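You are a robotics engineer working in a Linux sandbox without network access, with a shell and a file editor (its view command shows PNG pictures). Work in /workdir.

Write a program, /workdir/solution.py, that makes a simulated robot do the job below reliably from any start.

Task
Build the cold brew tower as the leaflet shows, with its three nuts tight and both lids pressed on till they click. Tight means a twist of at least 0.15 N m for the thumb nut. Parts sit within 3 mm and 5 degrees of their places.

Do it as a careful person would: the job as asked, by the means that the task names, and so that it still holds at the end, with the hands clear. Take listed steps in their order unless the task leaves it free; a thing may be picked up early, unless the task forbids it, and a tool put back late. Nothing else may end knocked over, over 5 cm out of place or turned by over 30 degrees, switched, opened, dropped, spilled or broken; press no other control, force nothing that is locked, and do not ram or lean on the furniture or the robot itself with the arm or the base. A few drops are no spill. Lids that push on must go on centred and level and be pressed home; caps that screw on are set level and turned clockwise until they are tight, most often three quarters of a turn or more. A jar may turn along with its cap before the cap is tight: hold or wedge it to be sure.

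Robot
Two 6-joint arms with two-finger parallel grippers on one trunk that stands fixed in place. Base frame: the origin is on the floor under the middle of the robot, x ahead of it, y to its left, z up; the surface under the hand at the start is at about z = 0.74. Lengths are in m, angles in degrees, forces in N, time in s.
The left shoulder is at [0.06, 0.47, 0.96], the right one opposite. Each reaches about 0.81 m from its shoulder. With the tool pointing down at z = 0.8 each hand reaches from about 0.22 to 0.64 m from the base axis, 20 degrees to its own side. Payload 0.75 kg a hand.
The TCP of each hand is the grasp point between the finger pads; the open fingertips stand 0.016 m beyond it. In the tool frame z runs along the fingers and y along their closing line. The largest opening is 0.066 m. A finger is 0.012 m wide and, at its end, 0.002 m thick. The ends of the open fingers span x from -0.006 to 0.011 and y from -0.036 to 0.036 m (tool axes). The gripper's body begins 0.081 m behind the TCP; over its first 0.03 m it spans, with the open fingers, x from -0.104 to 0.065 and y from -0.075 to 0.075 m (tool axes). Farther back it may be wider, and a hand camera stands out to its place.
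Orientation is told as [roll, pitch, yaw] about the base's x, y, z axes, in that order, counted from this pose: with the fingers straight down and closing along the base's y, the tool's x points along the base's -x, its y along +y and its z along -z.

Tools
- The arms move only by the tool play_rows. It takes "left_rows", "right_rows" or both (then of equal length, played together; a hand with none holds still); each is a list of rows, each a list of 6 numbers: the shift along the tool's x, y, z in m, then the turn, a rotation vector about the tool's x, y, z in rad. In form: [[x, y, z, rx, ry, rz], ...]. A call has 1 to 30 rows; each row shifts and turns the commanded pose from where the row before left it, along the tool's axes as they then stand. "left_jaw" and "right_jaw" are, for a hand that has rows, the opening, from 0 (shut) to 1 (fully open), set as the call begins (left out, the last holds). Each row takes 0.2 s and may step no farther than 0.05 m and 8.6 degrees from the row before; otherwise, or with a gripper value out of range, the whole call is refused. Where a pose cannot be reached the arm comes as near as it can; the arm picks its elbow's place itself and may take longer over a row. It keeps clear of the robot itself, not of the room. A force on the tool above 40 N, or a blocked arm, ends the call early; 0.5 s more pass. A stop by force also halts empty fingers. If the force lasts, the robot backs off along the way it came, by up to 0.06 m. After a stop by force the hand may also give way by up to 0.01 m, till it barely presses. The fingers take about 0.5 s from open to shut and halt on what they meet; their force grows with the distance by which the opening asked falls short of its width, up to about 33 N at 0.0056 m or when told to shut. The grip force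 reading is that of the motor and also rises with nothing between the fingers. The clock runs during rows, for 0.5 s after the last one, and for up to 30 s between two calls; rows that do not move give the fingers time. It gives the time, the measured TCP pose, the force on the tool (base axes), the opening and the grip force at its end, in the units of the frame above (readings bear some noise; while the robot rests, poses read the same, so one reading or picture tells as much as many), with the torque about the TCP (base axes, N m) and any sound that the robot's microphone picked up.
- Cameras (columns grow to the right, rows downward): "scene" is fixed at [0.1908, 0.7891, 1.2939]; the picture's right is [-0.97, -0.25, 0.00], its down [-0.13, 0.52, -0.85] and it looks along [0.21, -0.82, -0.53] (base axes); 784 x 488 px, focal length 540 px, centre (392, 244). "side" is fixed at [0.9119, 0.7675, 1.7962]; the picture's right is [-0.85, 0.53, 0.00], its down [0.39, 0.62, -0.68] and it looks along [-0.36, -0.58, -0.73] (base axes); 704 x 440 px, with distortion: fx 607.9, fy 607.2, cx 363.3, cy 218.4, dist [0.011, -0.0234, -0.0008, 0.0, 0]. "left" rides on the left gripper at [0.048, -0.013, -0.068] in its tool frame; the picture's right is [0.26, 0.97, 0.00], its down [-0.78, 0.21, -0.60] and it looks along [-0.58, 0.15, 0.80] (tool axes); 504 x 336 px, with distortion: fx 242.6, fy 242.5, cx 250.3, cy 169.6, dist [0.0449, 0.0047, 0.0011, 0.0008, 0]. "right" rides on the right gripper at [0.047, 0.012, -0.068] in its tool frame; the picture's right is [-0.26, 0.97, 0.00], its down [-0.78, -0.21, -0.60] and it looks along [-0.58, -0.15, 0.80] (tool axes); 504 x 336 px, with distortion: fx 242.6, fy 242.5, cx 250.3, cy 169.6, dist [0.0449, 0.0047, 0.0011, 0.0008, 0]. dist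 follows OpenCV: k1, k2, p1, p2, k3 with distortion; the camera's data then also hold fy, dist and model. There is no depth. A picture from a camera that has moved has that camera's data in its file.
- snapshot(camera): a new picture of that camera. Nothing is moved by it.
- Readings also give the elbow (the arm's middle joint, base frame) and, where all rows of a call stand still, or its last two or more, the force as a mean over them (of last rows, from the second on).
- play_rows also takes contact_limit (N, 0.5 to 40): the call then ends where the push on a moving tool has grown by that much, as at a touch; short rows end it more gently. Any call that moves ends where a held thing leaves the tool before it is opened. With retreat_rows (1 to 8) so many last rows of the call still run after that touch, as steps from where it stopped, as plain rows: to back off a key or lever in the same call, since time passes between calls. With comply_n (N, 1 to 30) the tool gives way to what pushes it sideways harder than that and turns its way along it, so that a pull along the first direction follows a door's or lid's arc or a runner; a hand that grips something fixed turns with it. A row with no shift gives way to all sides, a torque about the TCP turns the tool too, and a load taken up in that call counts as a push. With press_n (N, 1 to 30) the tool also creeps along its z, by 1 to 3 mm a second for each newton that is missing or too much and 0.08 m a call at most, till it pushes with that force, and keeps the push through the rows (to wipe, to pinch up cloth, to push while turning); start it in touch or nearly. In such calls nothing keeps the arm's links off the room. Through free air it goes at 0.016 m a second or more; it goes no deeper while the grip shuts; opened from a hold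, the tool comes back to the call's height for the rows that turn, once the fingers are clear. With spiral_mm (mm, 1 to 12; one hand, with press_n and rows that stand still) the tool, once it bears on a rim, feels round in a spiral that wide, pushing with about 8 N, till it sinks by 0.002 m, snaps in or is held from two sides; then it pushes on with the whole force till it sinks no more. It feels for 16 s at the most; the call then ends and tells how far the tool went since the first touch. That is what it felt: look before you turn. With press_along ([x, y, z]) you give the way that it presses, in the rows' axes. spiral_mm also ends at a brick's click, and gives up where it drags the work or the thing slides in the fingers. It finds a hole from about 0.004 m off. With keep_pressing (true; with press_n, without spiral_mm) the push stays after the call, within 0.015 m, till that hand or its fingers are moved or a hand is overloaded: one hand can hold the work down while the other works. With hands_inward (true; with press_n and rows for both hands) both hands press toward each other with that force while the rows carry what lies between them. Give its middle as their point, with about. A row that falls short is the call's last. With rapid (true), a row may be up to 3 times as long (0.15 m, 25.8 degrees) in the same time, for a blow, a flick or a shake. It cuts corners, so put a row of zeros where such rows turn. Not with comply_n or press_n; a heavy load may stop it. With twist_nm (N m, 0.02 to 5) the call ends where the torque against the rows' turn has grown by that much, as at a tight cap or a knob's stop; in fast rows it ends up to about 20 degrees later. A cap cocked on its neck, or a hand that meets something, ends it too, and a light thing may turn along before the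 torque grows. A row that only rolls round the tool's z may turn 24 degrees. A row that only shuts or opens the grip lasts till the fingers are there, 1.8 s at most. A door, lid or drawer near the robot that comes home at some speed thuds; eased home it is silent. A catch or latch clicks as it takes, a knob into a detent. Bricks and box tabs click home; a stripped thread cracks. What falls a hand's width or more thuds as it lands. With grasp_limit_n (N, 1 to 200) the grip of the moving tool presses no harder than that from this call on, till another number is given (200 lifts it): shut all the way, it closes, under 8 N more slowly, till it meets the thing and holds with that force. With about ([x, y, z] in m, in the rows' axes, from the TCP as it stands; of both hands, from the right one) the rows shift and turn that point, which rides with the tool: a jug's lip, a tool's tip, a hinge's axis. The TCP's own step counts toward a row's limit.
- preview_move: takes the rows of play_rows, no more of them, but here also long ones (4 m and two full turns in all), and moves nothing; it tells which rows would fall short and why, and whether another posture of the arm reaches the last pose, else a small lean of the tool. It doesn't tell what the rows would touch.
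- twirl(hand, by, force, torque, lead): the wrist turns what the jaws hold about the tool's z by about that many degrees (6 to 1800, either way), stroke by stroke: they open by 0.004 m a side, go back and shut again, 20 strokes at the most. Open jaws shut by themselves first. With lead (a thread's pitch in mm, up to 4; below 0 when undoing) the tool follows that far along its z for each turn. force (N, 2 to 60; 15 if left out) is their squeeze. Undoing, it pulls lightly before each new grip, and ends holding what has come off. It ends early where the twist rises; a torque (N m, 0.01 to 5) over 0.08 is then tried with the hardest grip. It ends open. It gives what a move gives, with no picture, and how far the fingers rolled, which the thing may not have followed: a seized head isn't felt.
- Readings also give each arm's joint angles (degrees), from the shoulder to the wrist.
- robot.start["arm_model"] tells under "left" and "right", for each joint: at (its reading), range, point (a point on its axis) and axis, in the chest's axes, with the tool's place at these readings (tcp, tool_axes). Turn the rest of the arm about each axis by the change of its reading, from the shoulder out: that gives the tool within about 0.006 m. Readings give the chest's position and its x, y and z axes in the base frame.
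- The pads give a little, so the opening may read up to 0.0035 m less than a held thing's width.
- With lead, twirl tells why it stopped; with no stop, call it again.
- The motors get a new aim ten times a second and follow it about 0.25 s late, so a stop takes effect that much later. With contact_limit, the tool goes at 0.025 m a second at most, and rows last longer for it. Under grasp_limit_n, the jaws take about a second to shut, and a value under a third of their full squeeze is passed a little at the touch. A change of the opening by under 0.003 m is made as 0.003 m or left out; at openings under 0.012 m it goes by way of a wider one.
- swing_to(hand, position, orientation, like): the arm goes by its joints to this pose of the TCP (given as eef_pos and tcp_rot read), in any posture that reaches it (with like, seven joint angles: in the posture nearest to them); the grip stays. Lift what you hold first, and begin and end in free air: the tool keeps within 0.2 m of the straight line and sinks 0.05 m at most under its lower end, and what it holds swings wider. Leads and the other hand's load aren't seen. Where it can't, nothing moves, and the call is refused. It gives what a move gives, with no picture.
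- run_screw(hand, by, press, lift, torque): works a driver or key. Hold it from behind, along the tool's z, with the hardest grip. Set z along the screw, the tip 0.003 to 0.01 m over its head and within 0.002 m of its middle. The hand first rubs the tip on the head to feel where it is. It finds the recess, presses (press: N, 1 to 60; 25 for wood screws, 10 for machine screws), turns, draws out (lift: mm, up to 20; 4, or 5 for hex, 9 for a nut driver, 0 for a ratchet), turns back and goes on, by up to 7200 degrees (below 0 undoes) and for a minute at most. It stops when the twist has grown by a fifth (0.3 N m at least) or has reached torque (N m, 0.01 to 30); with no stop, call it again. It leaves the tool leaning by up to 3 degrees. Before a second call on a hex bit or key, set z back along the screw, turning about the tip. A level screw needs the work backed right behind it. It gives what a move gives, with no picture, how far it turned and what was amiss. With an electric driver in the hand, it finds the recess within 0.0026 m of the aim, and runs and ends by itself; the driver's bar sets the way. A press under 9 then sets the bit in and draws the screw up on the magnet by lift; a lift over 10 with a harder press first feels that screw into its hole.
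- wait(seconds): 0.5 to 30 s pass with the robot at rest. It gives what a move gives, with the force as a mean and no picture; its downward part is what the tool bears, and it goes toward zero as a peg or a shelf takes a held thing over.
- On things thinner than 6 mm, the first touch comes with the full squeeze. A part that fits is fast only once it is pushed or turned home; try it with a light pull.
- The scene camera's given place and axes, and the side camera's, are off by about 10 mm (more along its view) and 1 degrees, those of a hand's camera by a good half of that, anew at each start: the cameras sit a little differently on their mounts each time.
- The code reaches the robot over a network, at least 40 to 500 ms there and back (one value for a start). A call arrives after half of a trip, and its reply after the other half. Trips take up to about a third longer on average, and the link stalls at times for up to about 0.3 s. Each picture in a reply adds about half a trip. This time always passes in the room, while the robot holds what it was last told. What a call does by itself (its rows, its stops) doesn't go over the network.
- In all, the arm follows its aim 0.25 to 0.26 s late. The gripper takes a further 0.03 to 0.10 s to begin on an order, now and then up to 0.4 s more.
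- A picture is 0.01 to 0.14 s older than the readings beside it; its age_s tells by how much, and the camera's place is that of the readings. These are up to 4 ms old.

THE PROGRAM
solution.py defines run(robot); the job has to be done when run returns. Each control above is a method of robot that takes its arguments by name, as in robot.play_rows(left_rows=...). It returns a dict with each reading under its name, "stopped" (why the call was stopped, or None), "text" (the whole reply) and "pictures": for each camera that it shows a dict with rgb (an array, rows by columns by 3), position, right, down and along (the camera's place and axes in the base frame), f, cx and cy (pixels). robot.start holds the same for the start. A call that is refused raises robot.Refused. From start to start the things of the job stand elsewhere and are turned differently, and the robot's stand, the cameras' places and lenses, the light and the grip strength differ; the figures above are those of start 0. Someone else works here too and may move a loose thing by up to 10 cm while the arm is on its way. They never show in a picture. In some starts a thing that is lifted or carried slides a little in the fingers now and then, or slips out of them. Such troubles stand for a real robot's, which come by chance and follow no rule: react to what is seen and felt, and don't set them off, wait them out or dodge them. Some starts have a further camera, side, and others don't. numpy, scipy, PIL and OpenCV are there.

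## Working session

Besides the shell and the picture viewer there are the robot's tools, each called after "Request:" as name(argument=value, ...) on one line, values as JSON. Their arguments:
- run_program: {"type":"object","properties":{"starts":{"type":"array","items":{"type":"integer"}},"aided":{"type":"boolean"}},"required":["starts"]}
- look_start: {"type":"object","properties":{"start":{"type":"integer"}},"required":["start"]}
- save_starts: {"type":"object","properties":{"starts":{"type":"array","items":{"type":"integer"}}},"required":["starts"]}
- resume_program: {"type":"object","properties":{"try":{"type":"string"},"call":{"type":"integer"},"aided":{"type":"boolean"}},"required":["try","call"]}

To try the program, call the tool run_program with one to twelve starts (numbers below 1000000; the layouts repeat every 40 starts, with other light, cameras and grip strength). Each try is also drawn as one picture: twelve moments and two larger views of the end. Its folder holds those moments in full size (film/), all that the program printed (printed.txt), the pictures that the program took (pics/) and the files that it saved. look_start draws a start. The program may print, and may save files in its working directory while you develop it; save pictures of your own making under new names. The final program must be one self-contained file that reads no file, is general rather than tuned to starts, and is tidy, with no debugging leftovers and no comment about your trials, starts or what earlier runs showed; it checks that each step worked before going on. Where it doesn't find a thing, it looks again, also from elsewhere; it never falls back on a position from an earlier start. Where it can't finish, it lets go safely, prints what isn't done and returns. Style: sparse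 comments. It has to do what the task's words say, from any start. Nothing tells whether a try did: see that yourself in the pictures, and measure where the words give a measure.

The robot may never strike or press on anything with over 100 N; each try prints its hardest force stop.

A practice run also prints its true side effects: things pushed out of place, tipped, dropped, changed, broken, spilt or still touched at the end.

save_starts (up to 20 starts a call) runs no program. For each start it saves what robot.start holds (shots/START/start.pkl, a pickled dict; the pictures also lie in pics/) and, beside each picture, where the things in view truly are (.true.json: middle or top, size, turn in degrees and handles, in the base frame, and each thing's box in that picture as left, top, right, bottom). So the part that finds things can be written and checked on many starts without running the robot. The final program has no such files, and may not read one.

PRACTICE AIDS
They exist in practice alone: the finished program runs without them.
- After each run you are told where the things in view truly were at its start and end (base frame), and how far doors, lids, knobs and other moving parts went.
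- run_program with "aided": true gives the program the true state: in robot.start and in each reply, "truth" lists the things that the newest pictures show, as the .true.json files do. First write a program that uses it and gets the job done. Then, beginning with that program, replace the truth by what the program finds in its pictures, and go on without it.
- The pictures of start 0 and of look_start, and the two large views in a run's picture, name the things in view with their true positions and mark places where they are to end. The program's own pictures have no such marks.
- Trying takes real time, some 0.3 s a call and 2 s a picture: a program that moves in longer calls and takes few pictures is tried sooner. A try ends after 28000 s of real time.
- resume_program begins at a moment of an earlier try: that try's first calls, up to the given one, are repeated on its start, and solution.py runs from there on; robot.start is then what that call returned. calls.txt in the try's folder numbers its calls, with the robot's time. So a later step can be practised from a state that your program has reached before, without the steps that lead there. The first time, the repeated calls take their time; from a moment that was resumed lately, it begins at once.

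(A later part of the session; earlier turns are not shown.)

Request:
run_program(starts=[224,225,226,227,228,229,230,231,232,233,234,235])

```text
start 224: the program ran to its end; ended at 4592 s after 1941 calls; force stops 0; side effects: none; picture: runs/036_start224/film.png
truly, at the start (base frame, m): tower base middle [0.483, 0.032, 0.858], turned 179.0 degrees; bamboo sleeve middle [0.554, 0.473, 0.792], turned 91.0 degrees; bamboo sleeve middle [0.555, 0.423, 0.792], turned 91.0 degrees; bamboo sleeve middle [0.556, 0.373, 0.792], turned 91.0 degrees; bamboo sleeve middle [0.557, 0.323, 0.792], turned 91.0 degrees; bamboo sleeve middle [0.557, 0.273, 0.792], turned 91.0 degrees; bamboo sleeve middle [0.558, 0.223, 0.792], turned 91.0 degrees; round shelf middle [0.348, 0.424, 0.759], turned -89.0 degrees; round shelf middle [0.35, 0.266, 0.759], turned -89.0 degrees; cork coaster middle [0.33, -0.165, 0.751], turned 90.0 degrees; coffee beaker middle [0.511, -0.164, 0.775], turned -127.0 degrees; narrow brew cup middle [0.659, -0.264, 0.772], turned 37.0 degrees; filter disc middle [0.502, -0.462, 0.771], turned -87.0 degrees; wide water tank middle [0.504, -0.284, 0.781], turned 179.0 degrees; drip needle middle [0.45, -0.364, 0.789], turned 90.0 degrees; thumb nut middle [0.475, 0.427, 0.754], turned 91.0 degrees
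truly, at the end (base frame, m): tower base middle [0.336, -0.023, 0.858], turned 144.0 degrees; bamboo sleeve middle [0.303, -0.067, 0.91], turned -113.0 degrees; bamboo sleeve middle [0.315, 0.027, 0.91], turned -12.0 degrees; bamboo sleeve middle [0.391, -0.03, 0.91], turned -66.0 degrees; bamboo sleeve middle [0.303, -0.068, 0.807], turned -30.0 degrees; bamboo sleeve middle [0.314, 0.028, 0.807], turned -121.0 degrees; bamboo sleeve middle [0.391, -0.03, 0.807], turned -86.0 degrees; round shelf middle [0.336, -0.023, 0.962], turned 23.0 degrees; round shelf middle [0.336, -0.024, 0.859], turned 143.0 degrees; cork coaster middle [0.336, -0.023, 0.762], turned 97.0 degrees; coffee beaker middle [0.336, -0.023, 0.795], turned -86.0 degrees; narrow brew cup middle [0.335, -0.025, 0.875], turned 30.0 degrees; filter disc middle [0.335, -0.024, 0.897], turned -15.0 degrees; wide water tank middle [0.335, -0.023, 0.986], turned -145.0 degrees; drip needle middle [0.334, -0.023, 1.0], turned -91.0 degrees; thumb nut middle [0.304, -0.068, 0.975], turned -134.0 degrees
Done: coaster
Done: beaker
Done: brown lid
Done: sleeve
Done: sleeve
Done: sleeve
Done: shelf
Mishap: the cup has slipped from the fingers
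Done: cup
Mishap: the filter wasn't caught
Done: filter
Done: sleeve
Done: sleeve
Done: sleeve
Done: shelf
Done: nut
Done: nut
Done: nut
Done: tank
Done: pale lid
Done: needle
The tower is built.
[1941 4592 9880] real 9880 cpu 446

start 225: the program ran to its end; ended at 1563 s after 673 calls; force stops 0; side effects: none; picture: runs/036_start225/film.png
truly, at the start (base frame, m): tower base middle [0.512, 0.028, 0.858], turned 58.0 degrees; bamboo sleeve middle [0.615, 0.45, 0.792], turned 90.0 degrees; bamboo sleeve middle [0.615, 0.4, 0.792], turned 90.0 degrees; bamboo sleeve middle [0.615, 0.35, 0.792], turned 90.0 degrees; bamboo sleeve middle [0.615, 0.3, 0.792], turned 90.0 degrees; bamboo sleeve middle [0.615, 0.25, 0.792], turned 90.0 degrees; bamboo sleeve middle [0.615, 0.2, 0.792], turned 90.0 degrees; round shelf middle [0.408, 0.404, 0.759], turned -90.0 degrees; round shelf middle [0.408, 0.246, 0.759], turned -90.0 degrees; cork coaster middle [0.367, -0.185, 0.751], turned -112.0 degrees; coffee beaker middle [0.62, -0.209, 0.775], turned 164.0 degrees; narrow brew cup middle [0.647, -0.318, 0.777], turned 69.0 degrees; filter disc middle [0.568, -0.384, 0.776], turned 51.0 degrees; wide water tank middle [0.506, -0.304, 0.781], turned 28.0 degrees; drip needle middle [0.498, -0.41, 0.789], turned 88.0 degrees; thumb nut middle [0.535, 0.405, 0.754], turned 90.0 degrees
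truly, at the end (base frame, m): tower base middle [0.359, -0.02, 0.858], turned 33.0 degrees; bamboo sleeve middle [0.615, 0.45, 0.792], turned 90.0 degrees; bamboo sleeve middle [0.615, 0.4, 0.792], turned 90.0 degrees; bamboo sleeve middle [0.615, 0.35, 0.792], turned 90.0 degrees; bamboo sleeve middle [0.615, 0.3, 0.792], turned 90.0 degrees; bamboo sleeve middle [0.615, 0.25, 0.792], turned 90.0 degrees; bamboo sleeve middle [0.615, 0.2, 0.792], turned 90.0 degrees; round shelf middle [0.408, 0.404, 0.759], turned -90.0 degrees; round shelf middle [0.408, 0.246, 0.759], turned -90.0 degrees; cork coaster middle [0.359, -0.018, 0.762], turned -149.0 degrees; coffee beaker middle [0.358, -0.017, 0.795], turned -108.0 degrees; narrow brew cup middle [0.647, -0.318, 0.777], turned 69.0 degrees; filter disc middle [0.568, -0.384, 0.776], turned 51.0 degrees; wide water tank middle [0.506, -0.304, 0.781], turned 28.0 degrees; drip needle middle [0.498, -0.41, 0.789], turned 88.0 degrees; thumb nut middle [0.535, 0.405, 0.754], turned 90.0 degrees
Done: coaster
Done: beaker
Mishap: the brown lid doesn't snap on
Mishap: the brown lid doesn't snap on
Mishap: the brown lid doesn't snap on
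Mishap: the brown lid doesn't snap on
Mishap: the brown lid doesn't snap on
Mishap: the brown lid doesn't snap on
Mishap: the brown lid doesn't snap on
Mishap: the brown lid has slipped from the fingers
Stopped: the brown lid has slipped from the fingers. Not done: brown lid, sleeve, sleeve, sleeve, shelf, cup, filter, sleeve, sleeve, sleeve, shelf, nut, nut, nut, tank, pale lid, needle.
[673 1563 1925] real 1925 cpu 281

start 226: the program ran to its end; ended at 3427 s after 1707 calls; force stops 0; side effects: none; picture: runs/036_start226/film.png
truly, at the start (base frame, m): tower base middle [0.475, -0.117, 0.858], turned 27.0 degrees; bamboo sleeve middle [0.597, 0.314, 0.792], turned 93.0 degrees; bamboo sleeve middle [0.6, 0.264, 0.792], turned 93.0 degrees; bamboo sleeve middle [0.602, 0.214, 0.792], turned 93.0 degrees; bamboo sleeve middle [0.604, 0.164, 0.792], turned 93.0 degrees; bamboo sleeve middle [0.607, 0.115, 0.792], turned 93.0 degrees; bamboo sleeve middle [0.609, 0.065, 0.792], turned 93.0 degrees; round shelf middle [0.393, 0.259, 0.759], turned -87.0 degrees; round shelf middle [0.4, 0.101, 0.759], turned -87.0 degrees; cork coaster middle [0.41, -0.315, 0.751], turned 19.0 degrees; coffee beaker middle [0.592, -0.321, 0.775], turned 88.0 degrees; narrow brew cup middle [0.729, -0.469, 0.772], turned 52.0 degrees; filter disc middle [0.498, -0.398, 0.776], turned -82.0 degrees; wide water tank middle [0.528, -0.598, 0.776], turned -35.0 degrees; drip needle middle [0.487, -0.517, 0.789], turned 88.0 degrees; thumb nut middle [0.52, 0.266, 0.754], turned 93.0 degrees
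truly, at the end (base frame, m): tower base middle [0.358, -0.076, 0.858], turned 24.0 degrees; bamboo sleeve middle [0.326, -0.12, 0.91], turned 118.0 degrees; bamboo sleeve middle [0.336, -0.025, 0.91], turned -28.0 degrees; bamboo sleeve middle [0.413, -0.082, 0.91], turned -10.0 degrees; bamboo sleeve middle [0.326, -0.12, 0.807], turned 42.0 degrees; bamboo sleeve middle [0.335, -0.025, 0.807], turned 80.0 degrees; bamboo sleeve middle [0.413, -0.082, 0.807], turned -14.0 degrees; round shelf middle [0.358, -0.075, 0.962], turned 24.0 degrees; round shelf middle [0.358, -0.076, 0.859], turned 24.0 degrees; cork coaster middle [0.359, -0.076, 0.762], turned -120.0 degrees; coffee beaker middle [0.359, -0.076, 0.795], turned 161.0 degrees; narrow brew cup middle [0.358, -0.077, 0.875], turned 39.0 degrees; filter disc middle [0.359, -0.076, 0.897], turned 102.0 degrees; wide water tank middle [0.359, -0.075, 0.986], turned 43.0 degrees; drip needle middle [0.359, -0.076, 1.0], turned 140.0 degrees; thumb nut middle [0.326, -0.12, 0.975], turned 146.0 degrees
Done: coaster
Done: beaker
Done: brown lid
Done: sleeve
Done: sleeve
Done: sleeve
Done: shelf
Done: cup
Done: filter
Done: sleeve
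Done: sleeve
Done: sleeve
Done: shelf
Done: nut
Done: nut
Done: nut
Done: tank
Done: pale lid
Done: needle
The tower is built.
[1707 3426 7760] real 7759 cpu 371

start 227: the program ran to its end; ended at 4032 s after 1891 calls; force stops 0; side effects: none; picture: runs/036_start227/film.png
truly, at the start (base frame, m): tower base middle [0.435, -0.016, 0.858], turned 52.0 degrees; bamboo sleeve middle [0.543, 0.414, 0.792], turned 93.0 degrees; bamboo sleeve middle [0.546, 0.364, 0.792], turned 93.0 degrees; bamboo sleeve middle [0.549, 0.314, 0.792], turned 93.0 degrees; bamboo sleeve middle [0.552, 0.264, 0.792], turned 93.0 degrees; bamboo sleeve middle [0.555, 0.215, 0.792], turned 93.0 degrees; bamboo sleeve middle [0.558, 0.165, 0.792], turned 93.0 degrees; round shelf middle [0.339, 0.356, 0.759], turned -87.0 degrees; round shelf middle [0.348, 0.198, 0.759], turned -87.0 degrees; cork coaster middle [0.331, -0.223, 0.751], turned 90.0 degrees; coffee beaker middle [0.674, -0.338, 0.77], turned -112.0 degrees; narrow brew cup middle [0.577, -0.269, 0.777], turned -134.0 degrees; filter disc middle [0.414, -0.257, 0.776], turned -175.0 degrees; wide water tank middle [0.479, -0.508, 0.776], turned 163.0 degrees; drip needle middle [0.451, -0.422, 0.789], turned 90.0 degrees; thumb nut middle [0.465, 0.364, 0.754], turned 93.0 degrees
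truly, at the end (base frame, m): tower base middle [0.322, -0.02, 0.858], turned 22.0 degrees; bamboo sleeve middle [0.288, -0.063, 0.91], turned 153.0 degrees; bamboo sleeve middle [0.3, 0.031, 0.91], turned -59.0 degrees; bamboo sleeve middle [0.376, -0.027, 0.91], turned -56.0 degrees; bamboo sleeve middle [0.289, -0.064, 0.807], turned 2.0 degrees; bamboo sleeve middle [0.3, 0.031, 0.807], turned -108.0 degrees; bamboo sleeve middle [0.376, -0.027, 0.807], turned -62.0 degrees; round shelf middle [0.322, -0.02, 0.962], turned 23.0 degrees; round shelf middle [0.321, -0.02, 0.859], turned -97.0 degrees; cork coaster middle [0.322, -0.019, 0.762], turned -67.0 degrees; coffee beaker middle [0.321, -0.019, 0.795], turned -89.0 degrees; narrow brew cup middle [0.321, -0.021, 0.875], turned -106.0 degrees; filter disc middle [0.32, -0.02, 0.897], turned -23.0 degrees; wide water tank middle [0.321, -0.02, 0.986], turned 93.0 degrees; drip needle middle [0.32, -0.02, 1.0], turned 143.0 degrees; thumb nut middle [0.288, -0.064, 0.975], turned 144.0 degrees
Done: coaster
Done: beaker
Done: brown lid
Done: sleeve
Done: sleeve
Done: sleeve
Done: shelf
Done: cup
Done: filter
Done: sleeve
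Done: sleeve
Done: sleeve
Done: shelf
Mishap: the nut wasn't caught
Mishap: the nut wasn't caught
Mishap: the nut wasn't caught
Done: nut
Done: nut
Done: nut
Done: tank
Done: pale lid
Done: needle
The tower is built.
[1891 4032 8713] real 8713 cpu 477

start 228: the program ran to its end; ended at 3930 s after 1923 calls; force stops 0; side effects: none; picture: runs/036_start228/film.png
truly, at the start (base frame, m): tower base middle [0.467, -0.062, 0.858], turned -156.0 degrees; bamboo sleeve middle [0.556, 0.378, 0.792], turned 89.0 degrees; bamboo sleeve middle [0.555, 0.328, 0.792], turned 89.0 degrees; bamboo sleeve middle [0.554, 0.278, 0.792], turned 89.0 degrees; bamboo sleeve middle [0.553, 0.228, 0.792], turned 89.0 degrees; bamboo sleeve middle [0.551, 0.178, 0.792], turned 89.0 degrees; bamboo sleeve middle [0.55, 0.128, 0.792], turned 89.0 degrees; round shelf middle [0.348, 0.337, 0.759], turned -91.0 degrees; round shelf middle [0.344, 0.179, 0.759], turned -91.0 degrees; cork coaster middle [0.322, -0.282, 0.751], turned 90.0 degrees; coffee beaker middle [0.529, -0.272, 0.775], turned 27.0 degrees; narrow brew cup middle [0.511, -0.36, 0.777], turned 24.0 degrees; filter disc middle [0.396, -0.273, 0.776], turned 159.0 degrees; wide water tank middle [0.409, -0.369, 0.781], turned -141.0 degrees; drip needle middle [0.441, -0.481, 0.789], turned 90.0 degrees; thumb nut middle [0.475, 0.335, 0.754], turned 89.0 degrees
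truly, at the end (base frame, m): tower base middle [0.34, -0.032, 0.858], turned 144.0 degrees; bamboo sleeve middle [0.308, -0.076, 0.91], turned -102.0 degrees; bamboo sleeve middle [0.318, 0.019, 0.91], turned -144.0 degrees; bamboo sleeve middle [0.395, -0.037, 0.91], turned -56.0 degrees; bamboo sleeve middle [0.308, -0.076, 0.807], turned 12.0 degrees; bamboo sleeve middle [0.318, 0.019, 0.807], turned 52.0 degrees; bamboo sleeve middle [0.395, -0.038, 0.807], turned -74.0 degrees; round shelf middle [0.34, -0.031, 0.962], turned 24.0 degrees; round shelf middle [0.34, -0.032, 0.859], turned -96.0 degrees; cork coaster middle [0.342, -0.033, 0.762], turned -81.0 degrees; coffee beaker middle [0.342, -0.033, 0.795], turned 162.0 degrees; narrow brew cup middle [0.341, -0.032, 0.875], turned 168.0 degrees; filter disc middle [0.34, -0.031, 0.897], turned -45.0 degrees; wide water tank middle [0.34, -0.032, 0.986], turned -73.0 degrees; drip needle middle [0.341, -0.033, 1.0], turned 17.0 degrees; thumb nut middle [0.308, -0.077, 0.975], turned 139.0 degrees
Done: coaster
Done: beaker
Done: brown lid
Done: sleeve
Done: sleeve
Done: sleeve
Done: shelf
Done: cup
Done: filter
Done: sleeve
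Done: sleeve
Done: sleeve
Done: shelf
Done: nut
Done: nut
Done: nut
Mishap: the tank has slipped from the fingers
Done: tank
Done: pale lid
Done: needle
The tower is built.
[1923 3930 8459] real 8459 cpu 460

start 229: the program ran to its end; ended at 3773 s after 1951 calls; force stops 0; side effects: none; picture: runs/036_start229/film.png
truly, at the start (base frame, m): tower base middle [0.492, 0.008, 0.858], turned -80.0 degrees; bamboo sleeve middle [0.544, 0.415, 0.792], turned 93.0 degrees; bamboo sleeve middle [0.546, 0.365, 0.792], turned 93.0 degrees; bamboo sleeve middle [0.549, 0.315, 0.792], turned 93.0 degrees; bamboo sleeve middle [0.551, 0.265, 0.792], turned 93.0 degrees; bamboo sleeve middle [0.553, 0.215, 0.792], turned 93.0 degrees; bamboo sleeve middle [0.556, 0.165, 0.792], turned 93.0 degrees; round shelf middle [0.339, 0.359, 0.759], turned -87.0 degrees; round shelf middle [0.347, 0.201, 0.759], turned -87.0 degrees; cork coaster middle [0.292, -0.205, 0.751], turned 115.0 degrees; coffee beaker middle [0.666, -0.322, 0.77], turned -19.0 degrees; narrow brew cup middle [0.579, -0.219, 0.777], turned 97.0 degrees; filter disc middle [0.399, -0.462, 0.776], turned -11.0 degrees; wide water tank middle [0.453, -0.22, 0.781], turned -103.0 degrees; drip needle middle [0.447, -0.425, 0.789], turned 92.0 degrees; thumb nut middle [0.466, 0.366, 0.754], turned 93.0 degrees
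truly, at the end (base frame, m): tower base middle [0.341, -0.025, 0.858], turned -96.0 degrees; bamboo sleeve middle [0.309, -0.07, 0.91], turned -85.0 degrees; bamboo sleeve middle [0.319, 0.025, 0.91], turned -74.0 degrees; bamboo sleeve middle [0.396, -0.031, 0.91], turned -92.0 degrees; bamboo sleeve middle [0.309, -0.069, 0.807], turned -3.0 degrees; bamboo sleeve middle [0.319, 0.025, 0.807], turned -1.0 degrees; bamboo sleeve middle [0.396, -0.031, 0.807], turned -67.0 degrees; round shelf middle [0.341, -0.025, 0.962], turned 24.0 degrees; round shelf middle [0.341, -0.025, 0.859], turned -96.0 degrees; cork coaster middle [0.342, -0.026, 0.762], turned 56.0 degrees; coffee beaker middle [0.343, -0.027, 0.795], turned 35.0 degrees; narrow brew cup middle [0.34, -0.026, 0.875], turned 68.0 degrees; filter disc middle [0.341, -0.026, 0.897], turned -87.0 degrees; wide water tank middle [0.341, -0.026, 0.986], turned -88.0 degrees; drip needle middle [0.341, -0.026, 1.0], turned 122.0 degrees; thumb nut middle [0.309, -0.07, 0.975], turned 146.0 degrees
Done: coaster
Done: beaker
Mishap: the brown lid wasn't caught
Done: brown lid
Done: sleeve
Done: sleeve
Done: sleeve
Done: shelf
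Done: cup
Done: filter
Done: sleeve
Done: sleeve
Done: sleeve
Done: shelf
Done: nut
Done: nut
Done: nut
Done: tank
Done: pale lid
Done: needle
The tower is built.
[1951 3773 8159] real 8159 cpu 488

start 230: the program ran to its end; ended at 3972 s after 2158 calls; force stops 0; side effects: none; picture: runs/036_start230/film.png
truly, at the start (base frame, m): tower base middle [0.479, -0.015, 0.858], turned 48.0 degrees; bamboo sleeve middle [0.615, 0.4, 0.792], turned 90.0 degrees; bamboo sleeve middle [0.615, 0.35, 0.792], turned 90.0 degrees; bamboo sleeve middle [0.615, 0.3, 0.792], turned 90.0 degrees; bamboo sleeve middle [0.615, 0.25, 0.792], turned 90.0 degrees; bamboo sleeve middle [0.615, 0.2, 0.792], turned 90.0 degrees; bamboo sleeve middle [0.615, 0.15, 0.792], turned 90.0 degrees; round shelf middle [0.408, 0.354, 0.759], turned -90.0 degrees; round shelf middle [0.408, 0.196, 0.759], turned -90.0 degrees; cork coaster middle [0.408, -0.206, 0.751], turned 44.0 degrees; coffee beaker middle [0.564, -0.206, 0.775], turned -101.0 degrees; narrow brew cup middle [0.726, -0.256, 0.772], turned -91.0 degrees; filter disc middle [0.449, -0.299, 0.776], turned 49.0 degrees; wide water tank middle [0.578, -0.455, 0.781], turned 179.0 degrees; drip needle middle [0.492, -0.422, 0.789], turned 88.0 degrees; thumb nut middle [0.535, 0.355, 0.754], turned 90.0 degrees
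truly, at the end (base frame, m): tower base middle [0.364, -0.023, 0.858], turned 27.0 degrees; bamboo sleeve middle [0.334, -0.069, 0.91], turned 96.0 degrees; bamboo sleeve middle [0.339, 0.026, 0.91], turned 42.0 degrees; bamboo sleeve middle [0.419, -0.026, 0.91], turned 21.0 degrees; bamboo sleeve middle [0.334, -0.069, 0.807], turned 13.0 degrees; bamboo sleeve middle [0.339, 0.027, 0.807], turned -59.0 degrees; bamboo sleeve middle [0.419, -0.027, 0.807], turned -41.0 degrees; round shelf middle [0.363, -0.023, 0.962], turned 27.0 degrees; round shelf middle [0.363, -0.023, 0.859], turned -93.0 degrees; cork coaster middle [0.364, -0.022, 0.762], turned -104.0 degrees; coffee beaker middle [0.363, -0.022, 0.795], turned -62.0 degrees; narrow brew cup middle [0.363, -0.024, 0.875], turned -45.0 degrees; filter disc middle [0.362, -0.023, 0.897], turned -48.0 degrees; wide water tank middle [0.364, -0.024, 0.986], turned -123.0 degrees; drip needle middle [0.365, -0.024, 1.0], turned 66.0 degrees; thumb nut middle [0.334, -0.069, 0.975], turned 159.0 degrees
Done: coaster
Done: beaker
Done: brown lid
Done: sleeve
Done: sleeve
Done: sleeve
Done: shelf
Done: cup
Done: filter
Done: sleeve
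Done: sleeve
Done: sleeve
Done: shelf
Done: nut
Done: nut
Done: nut
Done: tank
Done: pale lid
Done: needle
The tower is built.
[2158 3972 8401] real 8400 cpu 421

start 231: the program ran to its end; ended at 4249 s after 2056 calls; force stops 0; side effects: none; picture: runs/036_start231/film.png
truly, at the start (base frame, m): tower base middle [0.443, 0.031, 0.858], turned 58.0 degrees; bamboo sleeve middle [0.551, 0.462, 0.792], turned 92.0 degrees; bamboo sleeve middle [0.552, 0.412, 0.792], turned 92.0 degrees; bamboo sleeve middle [0.553, 0.362, 0.792], turned 92.0 degrees; bamboo sleeve middle [0.555, 0.312, 0.792], turned 92.0 degrees; bamboo sleeve middle [0.556, 0.262, 0.792], turned 92.0 degrees; bamboo sleeve middle [0.558, 0.212, 0.792], turned 92.0 degrees; round shelf middle [0.345, 0.41, 0.759], turned -88.0 degrees; round shelf middle [0.349, 0.252, 0.759], turned -88.0 degrees; cork coaster middle [0.3, -0.152, 0.751], turned -51.0 degrees; coffee beaker middle [0.683, -0.306, 0.77], turned -124.0 degrees; narrow brew cup middle [0.677, -0.228, 0.772], turned -94.0 degrees; filter disc middle [0.472, -0.279, 0.776], turned -1.0 degrees; wide water tank middle [0.486, -0.177, 0.781], turned -80.0 degrees; drip needle middle [0.45, -0.363, 0.789], turned 90.0 degrees; thumb nut middle [0.472, 0.415, 0.754], turned 92.0 degrees
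truly, at the end (base frame, m): tower base middle [0.348, -0.021, 0.858], turned 23.0 degrees; bamboo sleeve middle [0.315, -0.065, 0.91], turned -106.0 degrees; bamboo sleeve middle [0.326, 0.03, 0.91], turned -90.0 degrees; bamboo sleeve middle [0.402, -0.027, 0.91], turned -63.0 degrees; bamboo sleeve middle [0.316, -0.066, 0.807], turned -17.0 degrees; bamboo sleeve middle [0.326, 0.03, 0.807], turned -101.0 degrees; bamboo sleeve middle [0.403, -0.028, 0.807], turned -82.0 degrees; round shelf middle [0.348, -0.021, 0.962], turned 24.0 degrees; round shelf middle [0.348, -0.021, 0.859], turned 144.0 degrees; cork coaster middle [0.349, -0.021, 0.762], turned 157.0 degrees; coffee beaker middle [0.349, -0.023, 0.795], turned -91.0 degrees; narrow brew cup middle [0.348, -0.02, 0.875], turned -76.0 degrees; filter disc middle [0.348, -0.021, 0.897], turned -105.0 degrees; wide water tank middle [0.347, -0.021, 0.986], turned -56.0 degrees; drip needle middle [0.348, -0.021, 1.0], turned -56.0 degrees; thumb nut middle [0.315, -0.066, 0.975], turned 150.0 degrees
Mishap: the coaster has moved
Done: coaster
Done: beaker
Done: brown lid
Done: sleeve
Done: sleeve
Done: sleeve
Done: shelf
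Done: cup
Done: filter
Done: sleeve
Done: sleeve
Done: sleeve
Done: shelf
Done: nut
Done: nut
Done: nut
Done: tank
Done: pale lid
Done: needle
The tower is built.
[2056 4249 8643] real 8643 cpu 494

start 232: the program ran to its end; ended at 3822 s after 1697 calls; force stops 0; side effects: none; picture: runs/036_start232/film.png
truly, at the start (base frame, m): tower base middle [0.514, -0.03, 0.858], turned 74.0 degrees; bamboo sleeve middle [0.544, 0.412, 0.792], turned 91.0 degrees; bamboo sleeve middle [0.545, 0.362, 0.792], turned 91.0 degrees; bamboo sleeve middle [0.546, 0.312, 0.792], turned 91.0 degrees; bamboo sleeve middle [0.546, 0.262, 0.792], turned 91.0 degrees; bamboo sleeve middle [0.547, 0.212, 0.792], turned 91.0 degrees; bamboo sleeve middle [0.548, 0.162, 0.792], turned 91.0 degrees; round shelf middle [0.338, 0.363, 0.759], turned -89.0 degrees; round shelf middle [0.34, 0.205, 0.759], turned -89.0 degrees; cork coaster middle [0.298, -0.227, 0.751], turned -146.0 degrees; coffee beaker middle [0.563, -0.243, 0.775], turned 178.0 degrees; narrow brew cup middle [0.58, -0.322, 0.777], turned 21.0 degrees; filter disc middle [0.506, -0.381, 0.776], turned -88.0 degrees; wide water tank middle [0.538, -0.515, 0.776], turned 26.0 degrees; drip needle middle [0.45, -0.413, 0.789], turned 90.0 degrees; thumb nut middle [0.465, 0.366, 0.754], turned 91.0 degrees
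truly, at the end (base frame, m): tower base middle [0.335, -0.026, 0.858], turned 25.0 degrees; bamboo sleeve middle [0.302, -0.071, 0.91], turned -95.0 degrees; bamboo sleeve middle [0.312, 0.023, 0.91], turned -75.0 degrees; bamboo sleeve middle [0.389, -0.032, 0.91], turned -63.0 degrees; bamboo sleeve middle [0.302, -0.072, 0.807], turned 2.0 degrees; bamboo sleeve middle [0.311, 0.024, 0.807], turned 47.0 degrees; bamboo sleeve middle [0.389, -0.032, 0.807], turned -73.0 degrees; round shelf middle [0.334, -0.026, 0.962], turned 24.0 degrees; round shelf middle [0.335, -0.027, 0.859], turned -96.0 degrees; cork coaster middle [0.335, -0.028, 0.762], turned -179.0 degrees; coffee beaker middle [0.335, -0.028, 0.795], turned -131.0 degrees; narrow brew cup middle [0.334, -0.028, 0.875], turned 105.0 degrees; filter disc middle [0.334, -0.028, 0.897], turned 91.0 degrees; wide water tank middle [0.333, -0.026, 0.986], turned 92.0 degrees; drip needle middle [0.332, -0.025, 1.0], turned -15.0 degrees; thumb nut middle [0.303, -0.071, 0.975], turned 111.0 degrees
Done: coaster
Done: beaker
Done: brown lid
Done: sleeve
Done: sleeve
Done: sleeve
Done: shelf
Done: cup
Done: filter
Done: sleeve
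Done: sleeve
Done: sleeve
Done: shelf
Done: nut
Done: nut
Done: nut
Done: tank
Done: pale lid
Done: needle
The tower is built.
[1697 3822 8047] real 8047 cpu 349

start 233: the program ran to its end; ended at 2518 s after 1014 calls; force stops 0; side effects: none; picture: runs/036_start233/film.png
truly, at the start (base frame, m): tower base middle [0.512, -0.019, 0.858], turned -180.0 degrees; bamboo sleeve middle [0.545, 0.486, 0.792], turned 91.0 degrees; bamboo sleeve middle [0.546, 0.436, 0.792], turned 91.0 degrees; bamboo sleeve middle [0.547, 0.386, 0.792], turned 91.0 degrees; bamboo sleeve middle [0.548, 0.336, 0.792], turned 91.0 degrees; bamboo sleeve middle [0.55, 0.286, 0.792], turned 91.0 degrees; bamboo sleeve middle [0.551, 0.236, 0.792], turned 91.0 degrees; round shelf middle [0.339, 0.435, 0.759], turned -89.0 degrees; round shelf middle [0.343, 0.277, 0.759], turned -89.0 degrees; cork coaster middle [0.348, -0.196, 0.751], turned -44.0 degrees; coffee beaker middle [0.536, -0.184, 0.775], turned 88.0 degrees; narrow brew cup middle [0.645, -0.278, 0.772], turned -12.0 degrees; filter disc middle [0.445, -0.225, 0.776], turned -78.0 degrees; wide water tank middle [0.652, -0.395, 0.776], turned 54.0 degrees; drip needle middle [0.429, -0.38, 0.789], turned 88.0 degrees; thumb nut middle [0.466, 0.439, 0.754], turned 91.0 degrees
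truly, at the end (base frame, m): tower base middle [0.344, -0.019, 0.858], turned 151.0 degrees; bamboo sleeve middle [0.545, 0.486, 0.792], turned 91.0 degrees; bamboo sleeve middle [0.546, 0.436, 0.792], turned 91.0 degrees; bamboo sleeve middle [0.547, 0.386, 0.792], turned 91.0 degrees; bamboo sleeve middle [0.548, 0.336, 0.792], turned 91.0 degrees; bamboo sleeve middle [0.55, 0.286, 0.792], turned 91.0 degrees; bamboo sleeve middle [0.551, 0.236, 0.792], turned 91.0 degrees; round shelf middle [0.339, 0.435, 0.759], turned -89.0 degrees; round shelf middle [0.343, 0.277, 0.759], turned -89.0 degrees; cork coaster middle [0.343, -0.02, 0.762], turned -61.0 degrees; coffee beaker middle [0.342, -0.019, 0.795], turned 68.0 degrees; narrow brew cup middle [0.645, -0.278, 0.772], turned -12.0 degrees; filter disc middle [0.445, -0.225, 0.776], turned -78.0 degrees; wide water tank middle [0.652, -0.395, 0.776], turned 54.0 degrees; drip needle middle [0.429, -0.38, 0.789], turned 88.0 degrees; thumb nut middle [0.466, 0.439, 0.754], turned 91.0 degrees
Done: coaster
Done: beaker
Mishap: the brown lid isn't in its place
Mishap: the brown lid is nowhere to be seen
Mishap: the brown lid is nowhere to be seen
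Mishap: the brown lid is nowhere to be seen
Mishap: the brown lid is nowhere to be seen
Mishap: the brown lid can't be made out
Mishap: the brown lid is nowhere to be seen
Mishap: the brown lid can't be made out
Stopped: the brown lid can't be made out. Not done: brown lid, sleeve, sleeve, sleeve, shelf, cup, filter, sleeve, sleeve, sleeve, shelf, nut, nut, nut, tank, pale lid, needle.
[1014 2518 2961] real 2961 cpu 652

start 234: the program ran to its end; ended at 3679 s after 1786 calls; force stops 0; side effects: none; picture: runs/036_start234/film.png
truly, at the start (base frame, m): tower base middle [0.564, 0.033, 0.858], turned -7.0 degrees; bamboo sleeve middle [0.594, 0.47, 0.792], turned 93.0 degrees; bamboo sleeve middle [0.597, 0.421, 0.792], turned 93.0 degrees; bamboo sleeve middle [0.6, 0.371, 0.792], turned 93.0 degrees; bamboo sleeve middle [0.602, 0.321, 0.792], turned 93.0 degrees; bamboo sleeve middle [0.605, 0.271, 0.792], turned 93.0 degrees; bamboo sleeve middle [0.608, 0.221, 0.792], turned 93.0 degrees; round shelf middle [0.39, 0.413, 0.759], turned -87.0 degrees; round shelf middle [0.399, 0.255, 0.759], turned -87.0 degrees; cork coaster middle [0.382, -0.132, 0.751], turned -69.0 degrees; coffee beaker middle [0.602, -0.129, 0.775], turned 38.0 degrees; narrow brew cup middle [0.727, -0.203, 0.772], turned -79.0 degrees; filter disc middle [0.478, -0.462, 0.771], turned 48.0 degrees; wide water tank middle [0.46, -0.272, 0.781], turned -80.0 degrees; drip needle middle [0.488, -0.352, 0.789], turned 91.0 degrees; thumb nut middle [0.517, 0.421, 0.754], turned 93.0 degrees
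truly, at the end (base frame, m): tower base middle [0.362, -0.007, 0.858], turned 16.0 degrees; bamboo sleeve middle [0.324, -0.047, 0.91], turned 167.0 degrees; bamboo sleeve middle [0.346, 0.046, 0.91], turned -2.0 degrees; bamboo sleeve middle [0.415, -0.02, 0.91], turned -33.0 degrees; bamboo sleeve middle [0.324, -0.047, 0.807], turned 20.0 degrees; bamboo sleeve middle [0.346, 0.047, 0.807], turned 48.0 degrees; bamboo sleeve middle [0.415, -0.02, 0.807], turned -72.0 degrees; round shelf middle [0.361, -0.006, 0.962], turned -104.0 degrees; round shelf middle [0.362, -0.007, 0.859], turned 136.0 degrees; cork coaster middle [0.362, -0.006, 0.762], turned -134.0 degrees; coffee beaker middle [0.361, -0.006, 0.795], turned 71.0 degrees; narrow brew cup middle [0.36, -0.007, 0.875], turned -56.0 degrees; filter disc middle [0.36, -0.007, 0.897], turned -128.0 degrees; wide water tank middle [0.361, -0.007, 0.986], turned 84.0 degrees; drip needle middle [0.361, -0.006, 1.0], turned 65.0 degrees; thumb nut middle [0.324, -0.046, 0.975], turned 149.0 degrees
Done: coaster
Done: beaker
Done: brown lid
Done: sleeve
Done: sleeve
Done: sleeve
Done: shelf
Done: cup
Done: filter
Done: sleeve
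Done: sleeve
Done: sleeve
Done: shelf
Done: nut
Mishap: the nut has slipped from the fingers
Done: nut
Done: nut
Done: tank
Done: pale lid
Done: needle
The tower is built.
[1786 3679 8265] real 8265 cpu 386

start 235: the program ran to its end; ended at 3926 s after 2048 calls; force stops 0; side effects: none; picture: runs/036_start235/film.png
truly, at the start (base frame, m): tower base middle [0.498, -0.026, 0.858], turned 84.0 degrees; bamboo sleeve middle [0.567, 0.382, 0.792], turned 88.0 degrees; bamboo sleeve middle [0.565, 0.332, 0.792], turned 88.0 degrees; bamboo sleeve middle [0.564, 0.282, 0.792], turned 88.0 degrees; bamboo sleeve middle [0.562, 0.232, 0.792], turned 88.0 degrees; bamboo sleeve middle [0.56, 0.182, 0.792], turned 88.0 degrees; bamboo sleeve middle [0.558, 0.132, 0.792], turned 88.0 degrees; round shelf middle [0.359, 0.344, 0.759], turned -92.0 degrees; round shelf middle [0.353, 0.186, 0.759], turned -92.0 degrees; cork coaster middle [0.324, -0.274, 0.751], turned 90.0 degrees; coffee beaker middle [0.517, -0.298, 0.775], turned 93.0 degrees; narrow brew cup middle [0.645, -0.373, 0.772], turned -92.0 degrees; filter disc middle [0.391, -0.312, 0.776], turned -97.0 degrees; wide water tank middle [0.515, -0.477, 0.781], turned -127.0 degrees; drip needle middle [0.442, -0.474, 0.789], turned 90.0 degrees; thumb nut middle [0.486, 0.34, 0.754], turned 88.0 degrees
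truly, at the end (base frame, m): tower base middle [0.347, -0.025, 0.858], turned 25.0 degrees; bamboo sleeve middle [0.315, -0.07, 0.91], turned -89.0 degrees; bamboo sleeve middle [0.323, 0.025, 0.91], turned 7.0 degrees; bamboo sleeve middle [0.401, -0.029, 0.91], turned -51.0 degrees; bamboo sleeve middle [0.316, -0.07, 0.807], turned 19.0 degrees; bamboo sleeve middle [0.323, 0.025, 0.807], turned 49.0 degrees; bamboo sleeve middle [0.402, -0.029, 0.807], turned -63.0 degrees; round shelf middle [0.347, -0.025, 0.962], turned 145.0 degrees; round shelf middle [0.346, -0.024, 0.859], turned -94.0 degrees; cork coaster middle [0.348, -0.025, 0.762], turned -64.0 degrees; coffee beaker middle [0.349, -0.023, 0.795], turned -151.0 degrees; narrow brew cup middle [0.347, -0.025, 0.875], turned -20.0 degrees; filter disc middle [0.336, -0.019, 0.899], turned 153.0 degrees; wide water tank middle [0.346, -0.025, 0.986], turned 49.0 degrees; drip needle middle [0.438, -0.476, 0.789], turned 95.0 degrees; thumb nut middle [0.315, -0.07, 0.975], turned 152.0 degrees
Done: coaster
Done: beaker
Done: brown lid
Done: sleeve
Done: sleeve
Done: sleeve
Done: shelf
Done: cup
Done: filter
Done: sleeve
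Done: sleeve
Done: sleeve
Done: shelf
Mishap: the nut wasn't caught
Done: nut
Done: nut
Done: nut
Done: tank
Done: pale lid
Mishap: the needle wasn't caught
Mishap: the needle wasn't caught
Mishap: the needle wasn't caught
Mishap: the needle wasn't caught
Mishap: the needle wasn't caught
Mishap: the needle wasn't caught
Mishap: the needle wasn't caught
se KeyboardInterrupt('dev cap')
                                                                                                                                                                                                              ^^^^^^^^^^^^^^^^^^^^^^^^^^^^^^^^^^
KeyboardInterrupt: dev cap

[2048 3926 8336] real 8336 cpu 469
```

```bash
cd /workdir; cat dev/lg.sh; sed -n '/===== brown lid/,$p' runs/036_start225/say.txt | grep -v "viewpoints\|in hand" | cut -c1-200 | head -90
```

```text
#!/bin/sh
# lg.sh RUN START from to [width]
sed 's/np.float64//g; s/array//g' /workdir/runs/0$1_start$2/say.txt | awk -v a=$3 -v b=$4 '/^\[/{n=substr($1,2)+0} {if (n>=a && n<=b) print}' | sed -E 's/^\[([0-9]+) [0-9]+ [0-9]+\]/\1/; s/  +/ /g' | cut -c1-${5:-150}
[246 544 706] ===== brown lid
[253 562 721] inspect brown lid 1.09 [-0.32  0.72  2.02] [ 342.45 -262.91  743.12]
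[253 562 728] plan brown lid right 0.73 (0.0155, 12, 0.018, array([  30.,   26.,  116.,   11.,   48., -146.]))
[258 580 739] last look 0.99 0.82 [-0.85 -0.55 -1.2 ]
[261 584 743] reach [ 0.16  0.19 -0.1 ] [-3.8 -1.4  1.2]
[262 586 746] grip 18.4 [ 1.86  0.51 -0.12]
[264 589 750] bring 0.68 [[58.0, 29.0, 57.0, 0.0, 82.0, -4.0], [58.0, 36.0, 79.0, 1.0, 54.0, -4.0]]
[275 617 799] gauge 219/312 20/73 318/427 [0.76 0.69 0.78] tower [ 1.57 -1.07  1.59] [-0.    0.01  0.1 ] local [ 0.13 -0.21  0.02] foot [-0.1   0.06 -0.12]
[288 657 869] gauge 234/322 171/516 532/762 [0.31 0.91 0.78] tower [-3.25  1.76 -2.5 ] [-0.01  0.01 -0.21] local [ 0.1  -0.28 -0.37] foot [0.01 0.02 0.08]
[288 657 869] off [ 2.2  -5.69 17.23] 1.8 0.74
[292 666 877] probed [ 0.1  -0.41 11.65] [-0.06  0.7  -1.78] [-1.  -0.7  7.1]
[292 666 877] in? [ 0.68 -1.78  0.39]
[296 669 904] gauge 149/220 102/321 329/465 [0.62 0.76] tower [ 1.67 -2.15 -0.81] [-0.   -0.06 -0.57] local [ 0.36 -0.58 -0.2 ] foot [-0.09  0.13 -0.11]
[296 669 904] off [-1.88  3.9  21.89] 1.0 0.73
[301 687 912] probed [-0.12 -0.26 11.47] [ 0.56  1.71 -1.65] [-0.9 -0.7  6.9]
[301 687 912] in? [ 1.77 -1.64  0.54]
[313 718 957] gauge 137/325 106/452 452/697 [0.45 0.77 0.65] tower [-4.46  0.49 -3.13] [ 0.03 -0.    2.87] local [-0.08 -0.07 -0.37] foot [0. 0. 0.]
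[326 746 1000] gauge 260/349 212/514 689/895 [0.53 0.85 0.81] tower [-0.7   2.73 -0.09] [-0.    0.07  2.38] local [ 0.88  0.01 -0.16] foot [ 0.22 -0.21  0.4 ]
[326 746 1000] off [-1.03 -2.47 27.45] 1.0 0.4
[332 758 1013] probed [-0.22  0.3  12.35] [ 0.22  0.72 -7.78] [0.9 1.  4.4]
[341 772 1044] gauge 230/345 134/422 624/848 [0.42 0.74 0.9 ] tower [-2.69 -4.34 -1.02] [ 0.03 -0.01  0.12] local [ 0.31  0.77 -0.4 ] foot [-0.23  0.25 -0.23]
[341 772 1044] in? [ 3.97 -7.46  1.23]
[342 777 1049] lower -2 [1.05 1.48 2.43] [-3.1 -4.9  0.5]
[349 791 1068] ODD play_rows {'heard': 'thud'}
[351 793 1071] tower 0.84 [0.85 0.84] [644. 524.] [0.5  1.28 2.27] [ 0.01 -0.03  0.11] 0.29 arms [ 0.37 -1.23  0.68]
[351 793 1071] CHECK brown lid 0.61 [ 1.29  2.64 -0.92] [ 0.27 -0.46]
[351 793 1073] press left 0.64 45
[357 811 1085] tower 0.84 [0.84] [69.] [0.5  0.56 0.87] [-0.03  0.02 -0.47] 0.33 arms [0. 0. 0.]
[360 818 1089] force 3 [ 1.26 -0.95  2.84] [0.  0.2 2.5] 
[361 819 1091] force 6 [-0.94 -0.63 -1.07] [-1.1 -0.5  4.3] 
[362 820 1093] force 9 [-2.84 -1.2  -3.43] [ 1.1 -2.4  8.2] 
[363 822 1095] force 12 [-3.79 -1.04 -3.8 ] [-0.2 -1.4 10.1] 
[364 823 1097] force 15 [-4.21 -1.2  -4.3 ] [-0.9 -1.2 15.1] 
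[365 825 1099] force 18 [-4.71 -2.05 -4.69] [ 1.9 -4.6 16.2] 
[366 826 1101] force 21 [-7.16 -3.43 -5.18] [-2.6 -0.5 20.8] 
[367 828 1103] force 24 [-9.93 -4.44 -5.95] [-2.3 -2.8 22.2] 
[368 829 1106] force 27 [-11.28  -5.33  -6.14] [-1.9 -1.4 27.4] 
[369 830 1107] force 30 [-11.49  -5.45  -6.26] [ 0.  -3.5 28.6] 
[370 832 1109] force 33 [-11.38  -5.6   -6.44] [-0.8 -4.2 34. ] 
[372 838 1114] TROUBLE Trouble("the brown lid doesn't snap on")
[380 859 1127] tower 0.83 [0.81 0.85] [444. 511.] [1.05 0.85 0.35] [-0.03  0.02  0.52] 0.36 arms [-0.01 -0.02 -1.39]
[380 859 1128] tower 0.83 [0.81 0.85] [443. 511.] [-0.    0.04  0.23] [-0.02  0.01 -0.  ] 0.38 arms [-0.01  0.01 -1.2 ]
[380 859 1129] tower 0.83 [0.81 0.85] [443. 511.] [-0.    0.01  0.15] [-0.02  0.01 -0.  ] 0.4 arms [-0.01  0.03 -1.08]
[384 870 1138] tower 0.84 [0.85 0.83] [461. 505.] [-1.1   0.22 -0.26] [0.02 0.02 0.01] 0.4 arms [ 0.02 -0.01 -0.28]
[384 870 1138] CHECK brown lid 0.72 [0.36 1.34 1.25] [-0.55  0.72]
[384 870 1141] press left 0.6 45
[390 885 1151] tower 0.76 [0.76] [68.] [-0.02 -0.47  0.31] [ 0.    0.   -0.28] 0.4 arms [0. 0. 0.]
[394 893 1156] force 3 [ 0.32 -0.35  2.23] [ 1.2 -0.7  2. ] 
[395 895 1158] force 6 [-1.14  0.09 -3.06] [-0.2 -1.   3.7] 
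[396 896 1160] force 9 [-1.69  0.81 -5.62] [ 1.6 -2.7  4.8] 
[397 897 1162] force 12 [-3.06  0.71 -5.87] [-1.7 -0.2  7.9] 
[398 899 1164] force 15 [-4.65 -0.1  -7.44] [-0.4 -1.2 11.5] 
[399 900 1166] force 18 [-5.46 -1.13 -7.41] [ 3.5 -4.5 16.5] 
[400 902 1168] force 21 [-5.89 -1.05 -7.53] [ 1.1 -2.3 21.6] 
[401 903 1170] force 24 [-6.51 -0.74 -7.91] [ 0.1 -2.8 22.6] 
[402 904 1172] force 27 [-7.07 -1.17 -7.81] [-1.7 -0.3 25.1] 
[403 906 1174] force 30 [-7.82 -1.76 -8.08] [-0.6 -2.3 29.1] 
[404 907 1176] force 33 [-8.54 -2.61 -8.21] [ 1.6 -3.8 30.1] 
[405 909 1179] force 36 [-9.35 -2.9  -8.47] [-4.2 -2.  34.2] 
[407 915 1184] TROUBLE Trouble("the brown lid doesn't snap on")
[415 936 1200] tower 0.83 [0.82 0.83] [452. 466.] [1.14 0.55 0.03] [-0.   -0.01  0.31] 0.39 arms [-0.2   0.13 -1.12]
[415 936 1200] tower 0.83 [0.82 0.83] [456. 465.] [-0.09  0.36  0.3 ] [ 0.07  0.01 -0.03] 0.36 arms [-0.27  0.4  -0.89]
[415 936 1201] tower 0.82 [0.82 0.82] [456. 465.] [0.04 0.16 0.13] [0.07 0.   0.  ] 0.33 arms [-0.62 -0.04 -0.17]
[420 951 1212] tower 0.79 [0.81 0.77] [490. 516.] [-0.45 -0.41 -0.19] [ 0.01 -0.01 -0.  ] 0.31 arms [ 1.96 -0.05  1.31]
[420 951 1213] CHECK brown lid 0.69 [ 0.96  3.62 -0.9 ] [-0.62 -1.52]
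[420 951 1216] press left 0.62 45
[425 970 1228] tower 0.82 [0.82] [68.] [-0.2  -0.12  0.06] [-0.   -0.   -0.42] 0.31 arms [0. 0. 0.]
[432 981 1235] force 3 [-0.84  0.24  1.42] [-2.2  1.8  1.1] 
[433 983 1237] force 6 [-1.16  1.03 -3.11] [-1.4  1.3  2.1] 
[434 984 1239] force 9 [-2.02  2.16 -7.52] [-0.8  0.6  4.5] 
[435 986 1241] force 12 [-2.67  1.88 -7.75] [-1.3  0.7  8.5] 
[436 987 1242] force 15 [-2.95  1.6  -8.02] [ 1.8 -2.4 11.1] 
[437 988 1244] force 18 [-3.75  1.03 -8.28] [-1.7 -0.9 16.6] 
[438 990 1246] force 21 [-4.74  0.75 -8.67] [-2.8  0.3 19.8] 
[439 991 1248] force 24 [-5.05  0.32 -8.74] [-2.2  0.4 22.9] 
[440 993 1250] force 27 [-5.14 -0.69 -8.59] [ 1.1 -2.9 28.2] 
[441 994 1252] force 30 [-6.01 -1.8  -8.94] [ 1.  -2.8 30. ] 
[442 996 1254] force 33 [-6.89 -2.37 -8.93] [-0.1 -3.1 32. ] 
[443 997 1257] force 36 [-7.87 -2.65 -9.29] [ 1.6 -5.1 36.1] 
[445 1003 1262] TROUBLE Trouble("the brown lid doesn't snap on")
[453 1025 1280] tower 0.81 [0.76 0.86] [515. 453.] [ 0.74 -0.71  0.04] [-0.02 -0.02  0.42] 0.31 arms [-0.06 -1.06  0.58]
[453 1025 1281] tower 0.81 [0.76 0.86] [514. 453.] [ 0.02 -0.03  0.02] [-0.02 -0.01  0.  ] 0.31 arms [-0.05 -1.08  0.6 ]
[453 1025 1281] tower 0.81 [0.76 0.86] [514. 453.] [-0.    0.01  0.03] [-0.02 -0.01  0.  ] 0.31 arms [-0.05 -1.07  0.62]
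[457 1036 1289] tower 0.8 [0.83 0.78] [480. 482.] [-1.41  0.83 -0.5 ] [-0.01  0.01 -0.06] 0.32 arms [0.65 0.25 0.63]
[457 1036 1289] CHECK brown lid 0.63 [-0.54  2.61  2.5 ] [-0.63  1.03]
[457 1036 1294] press left 0.65 45
[462 1050 1303] tower 0.84 [0.84] [68.] [ 0.39 -0.3   0.14] [-0.    0.   -0.45] 0.33 arms [0. 0. 0.]
[467 1059 1309] force 3 [ 1.03 -1.33  1.81] [ 0.7 -0.6  2.2] 
[468 1061 1311] force 6 [-0.01 -0.55 -1.7 ] [ 0.8 -0.4  3.9] 
[469 1062 1313] force 9 [-2.38  1.7  -6.95] [-0.8  0.2  4.5] 
```

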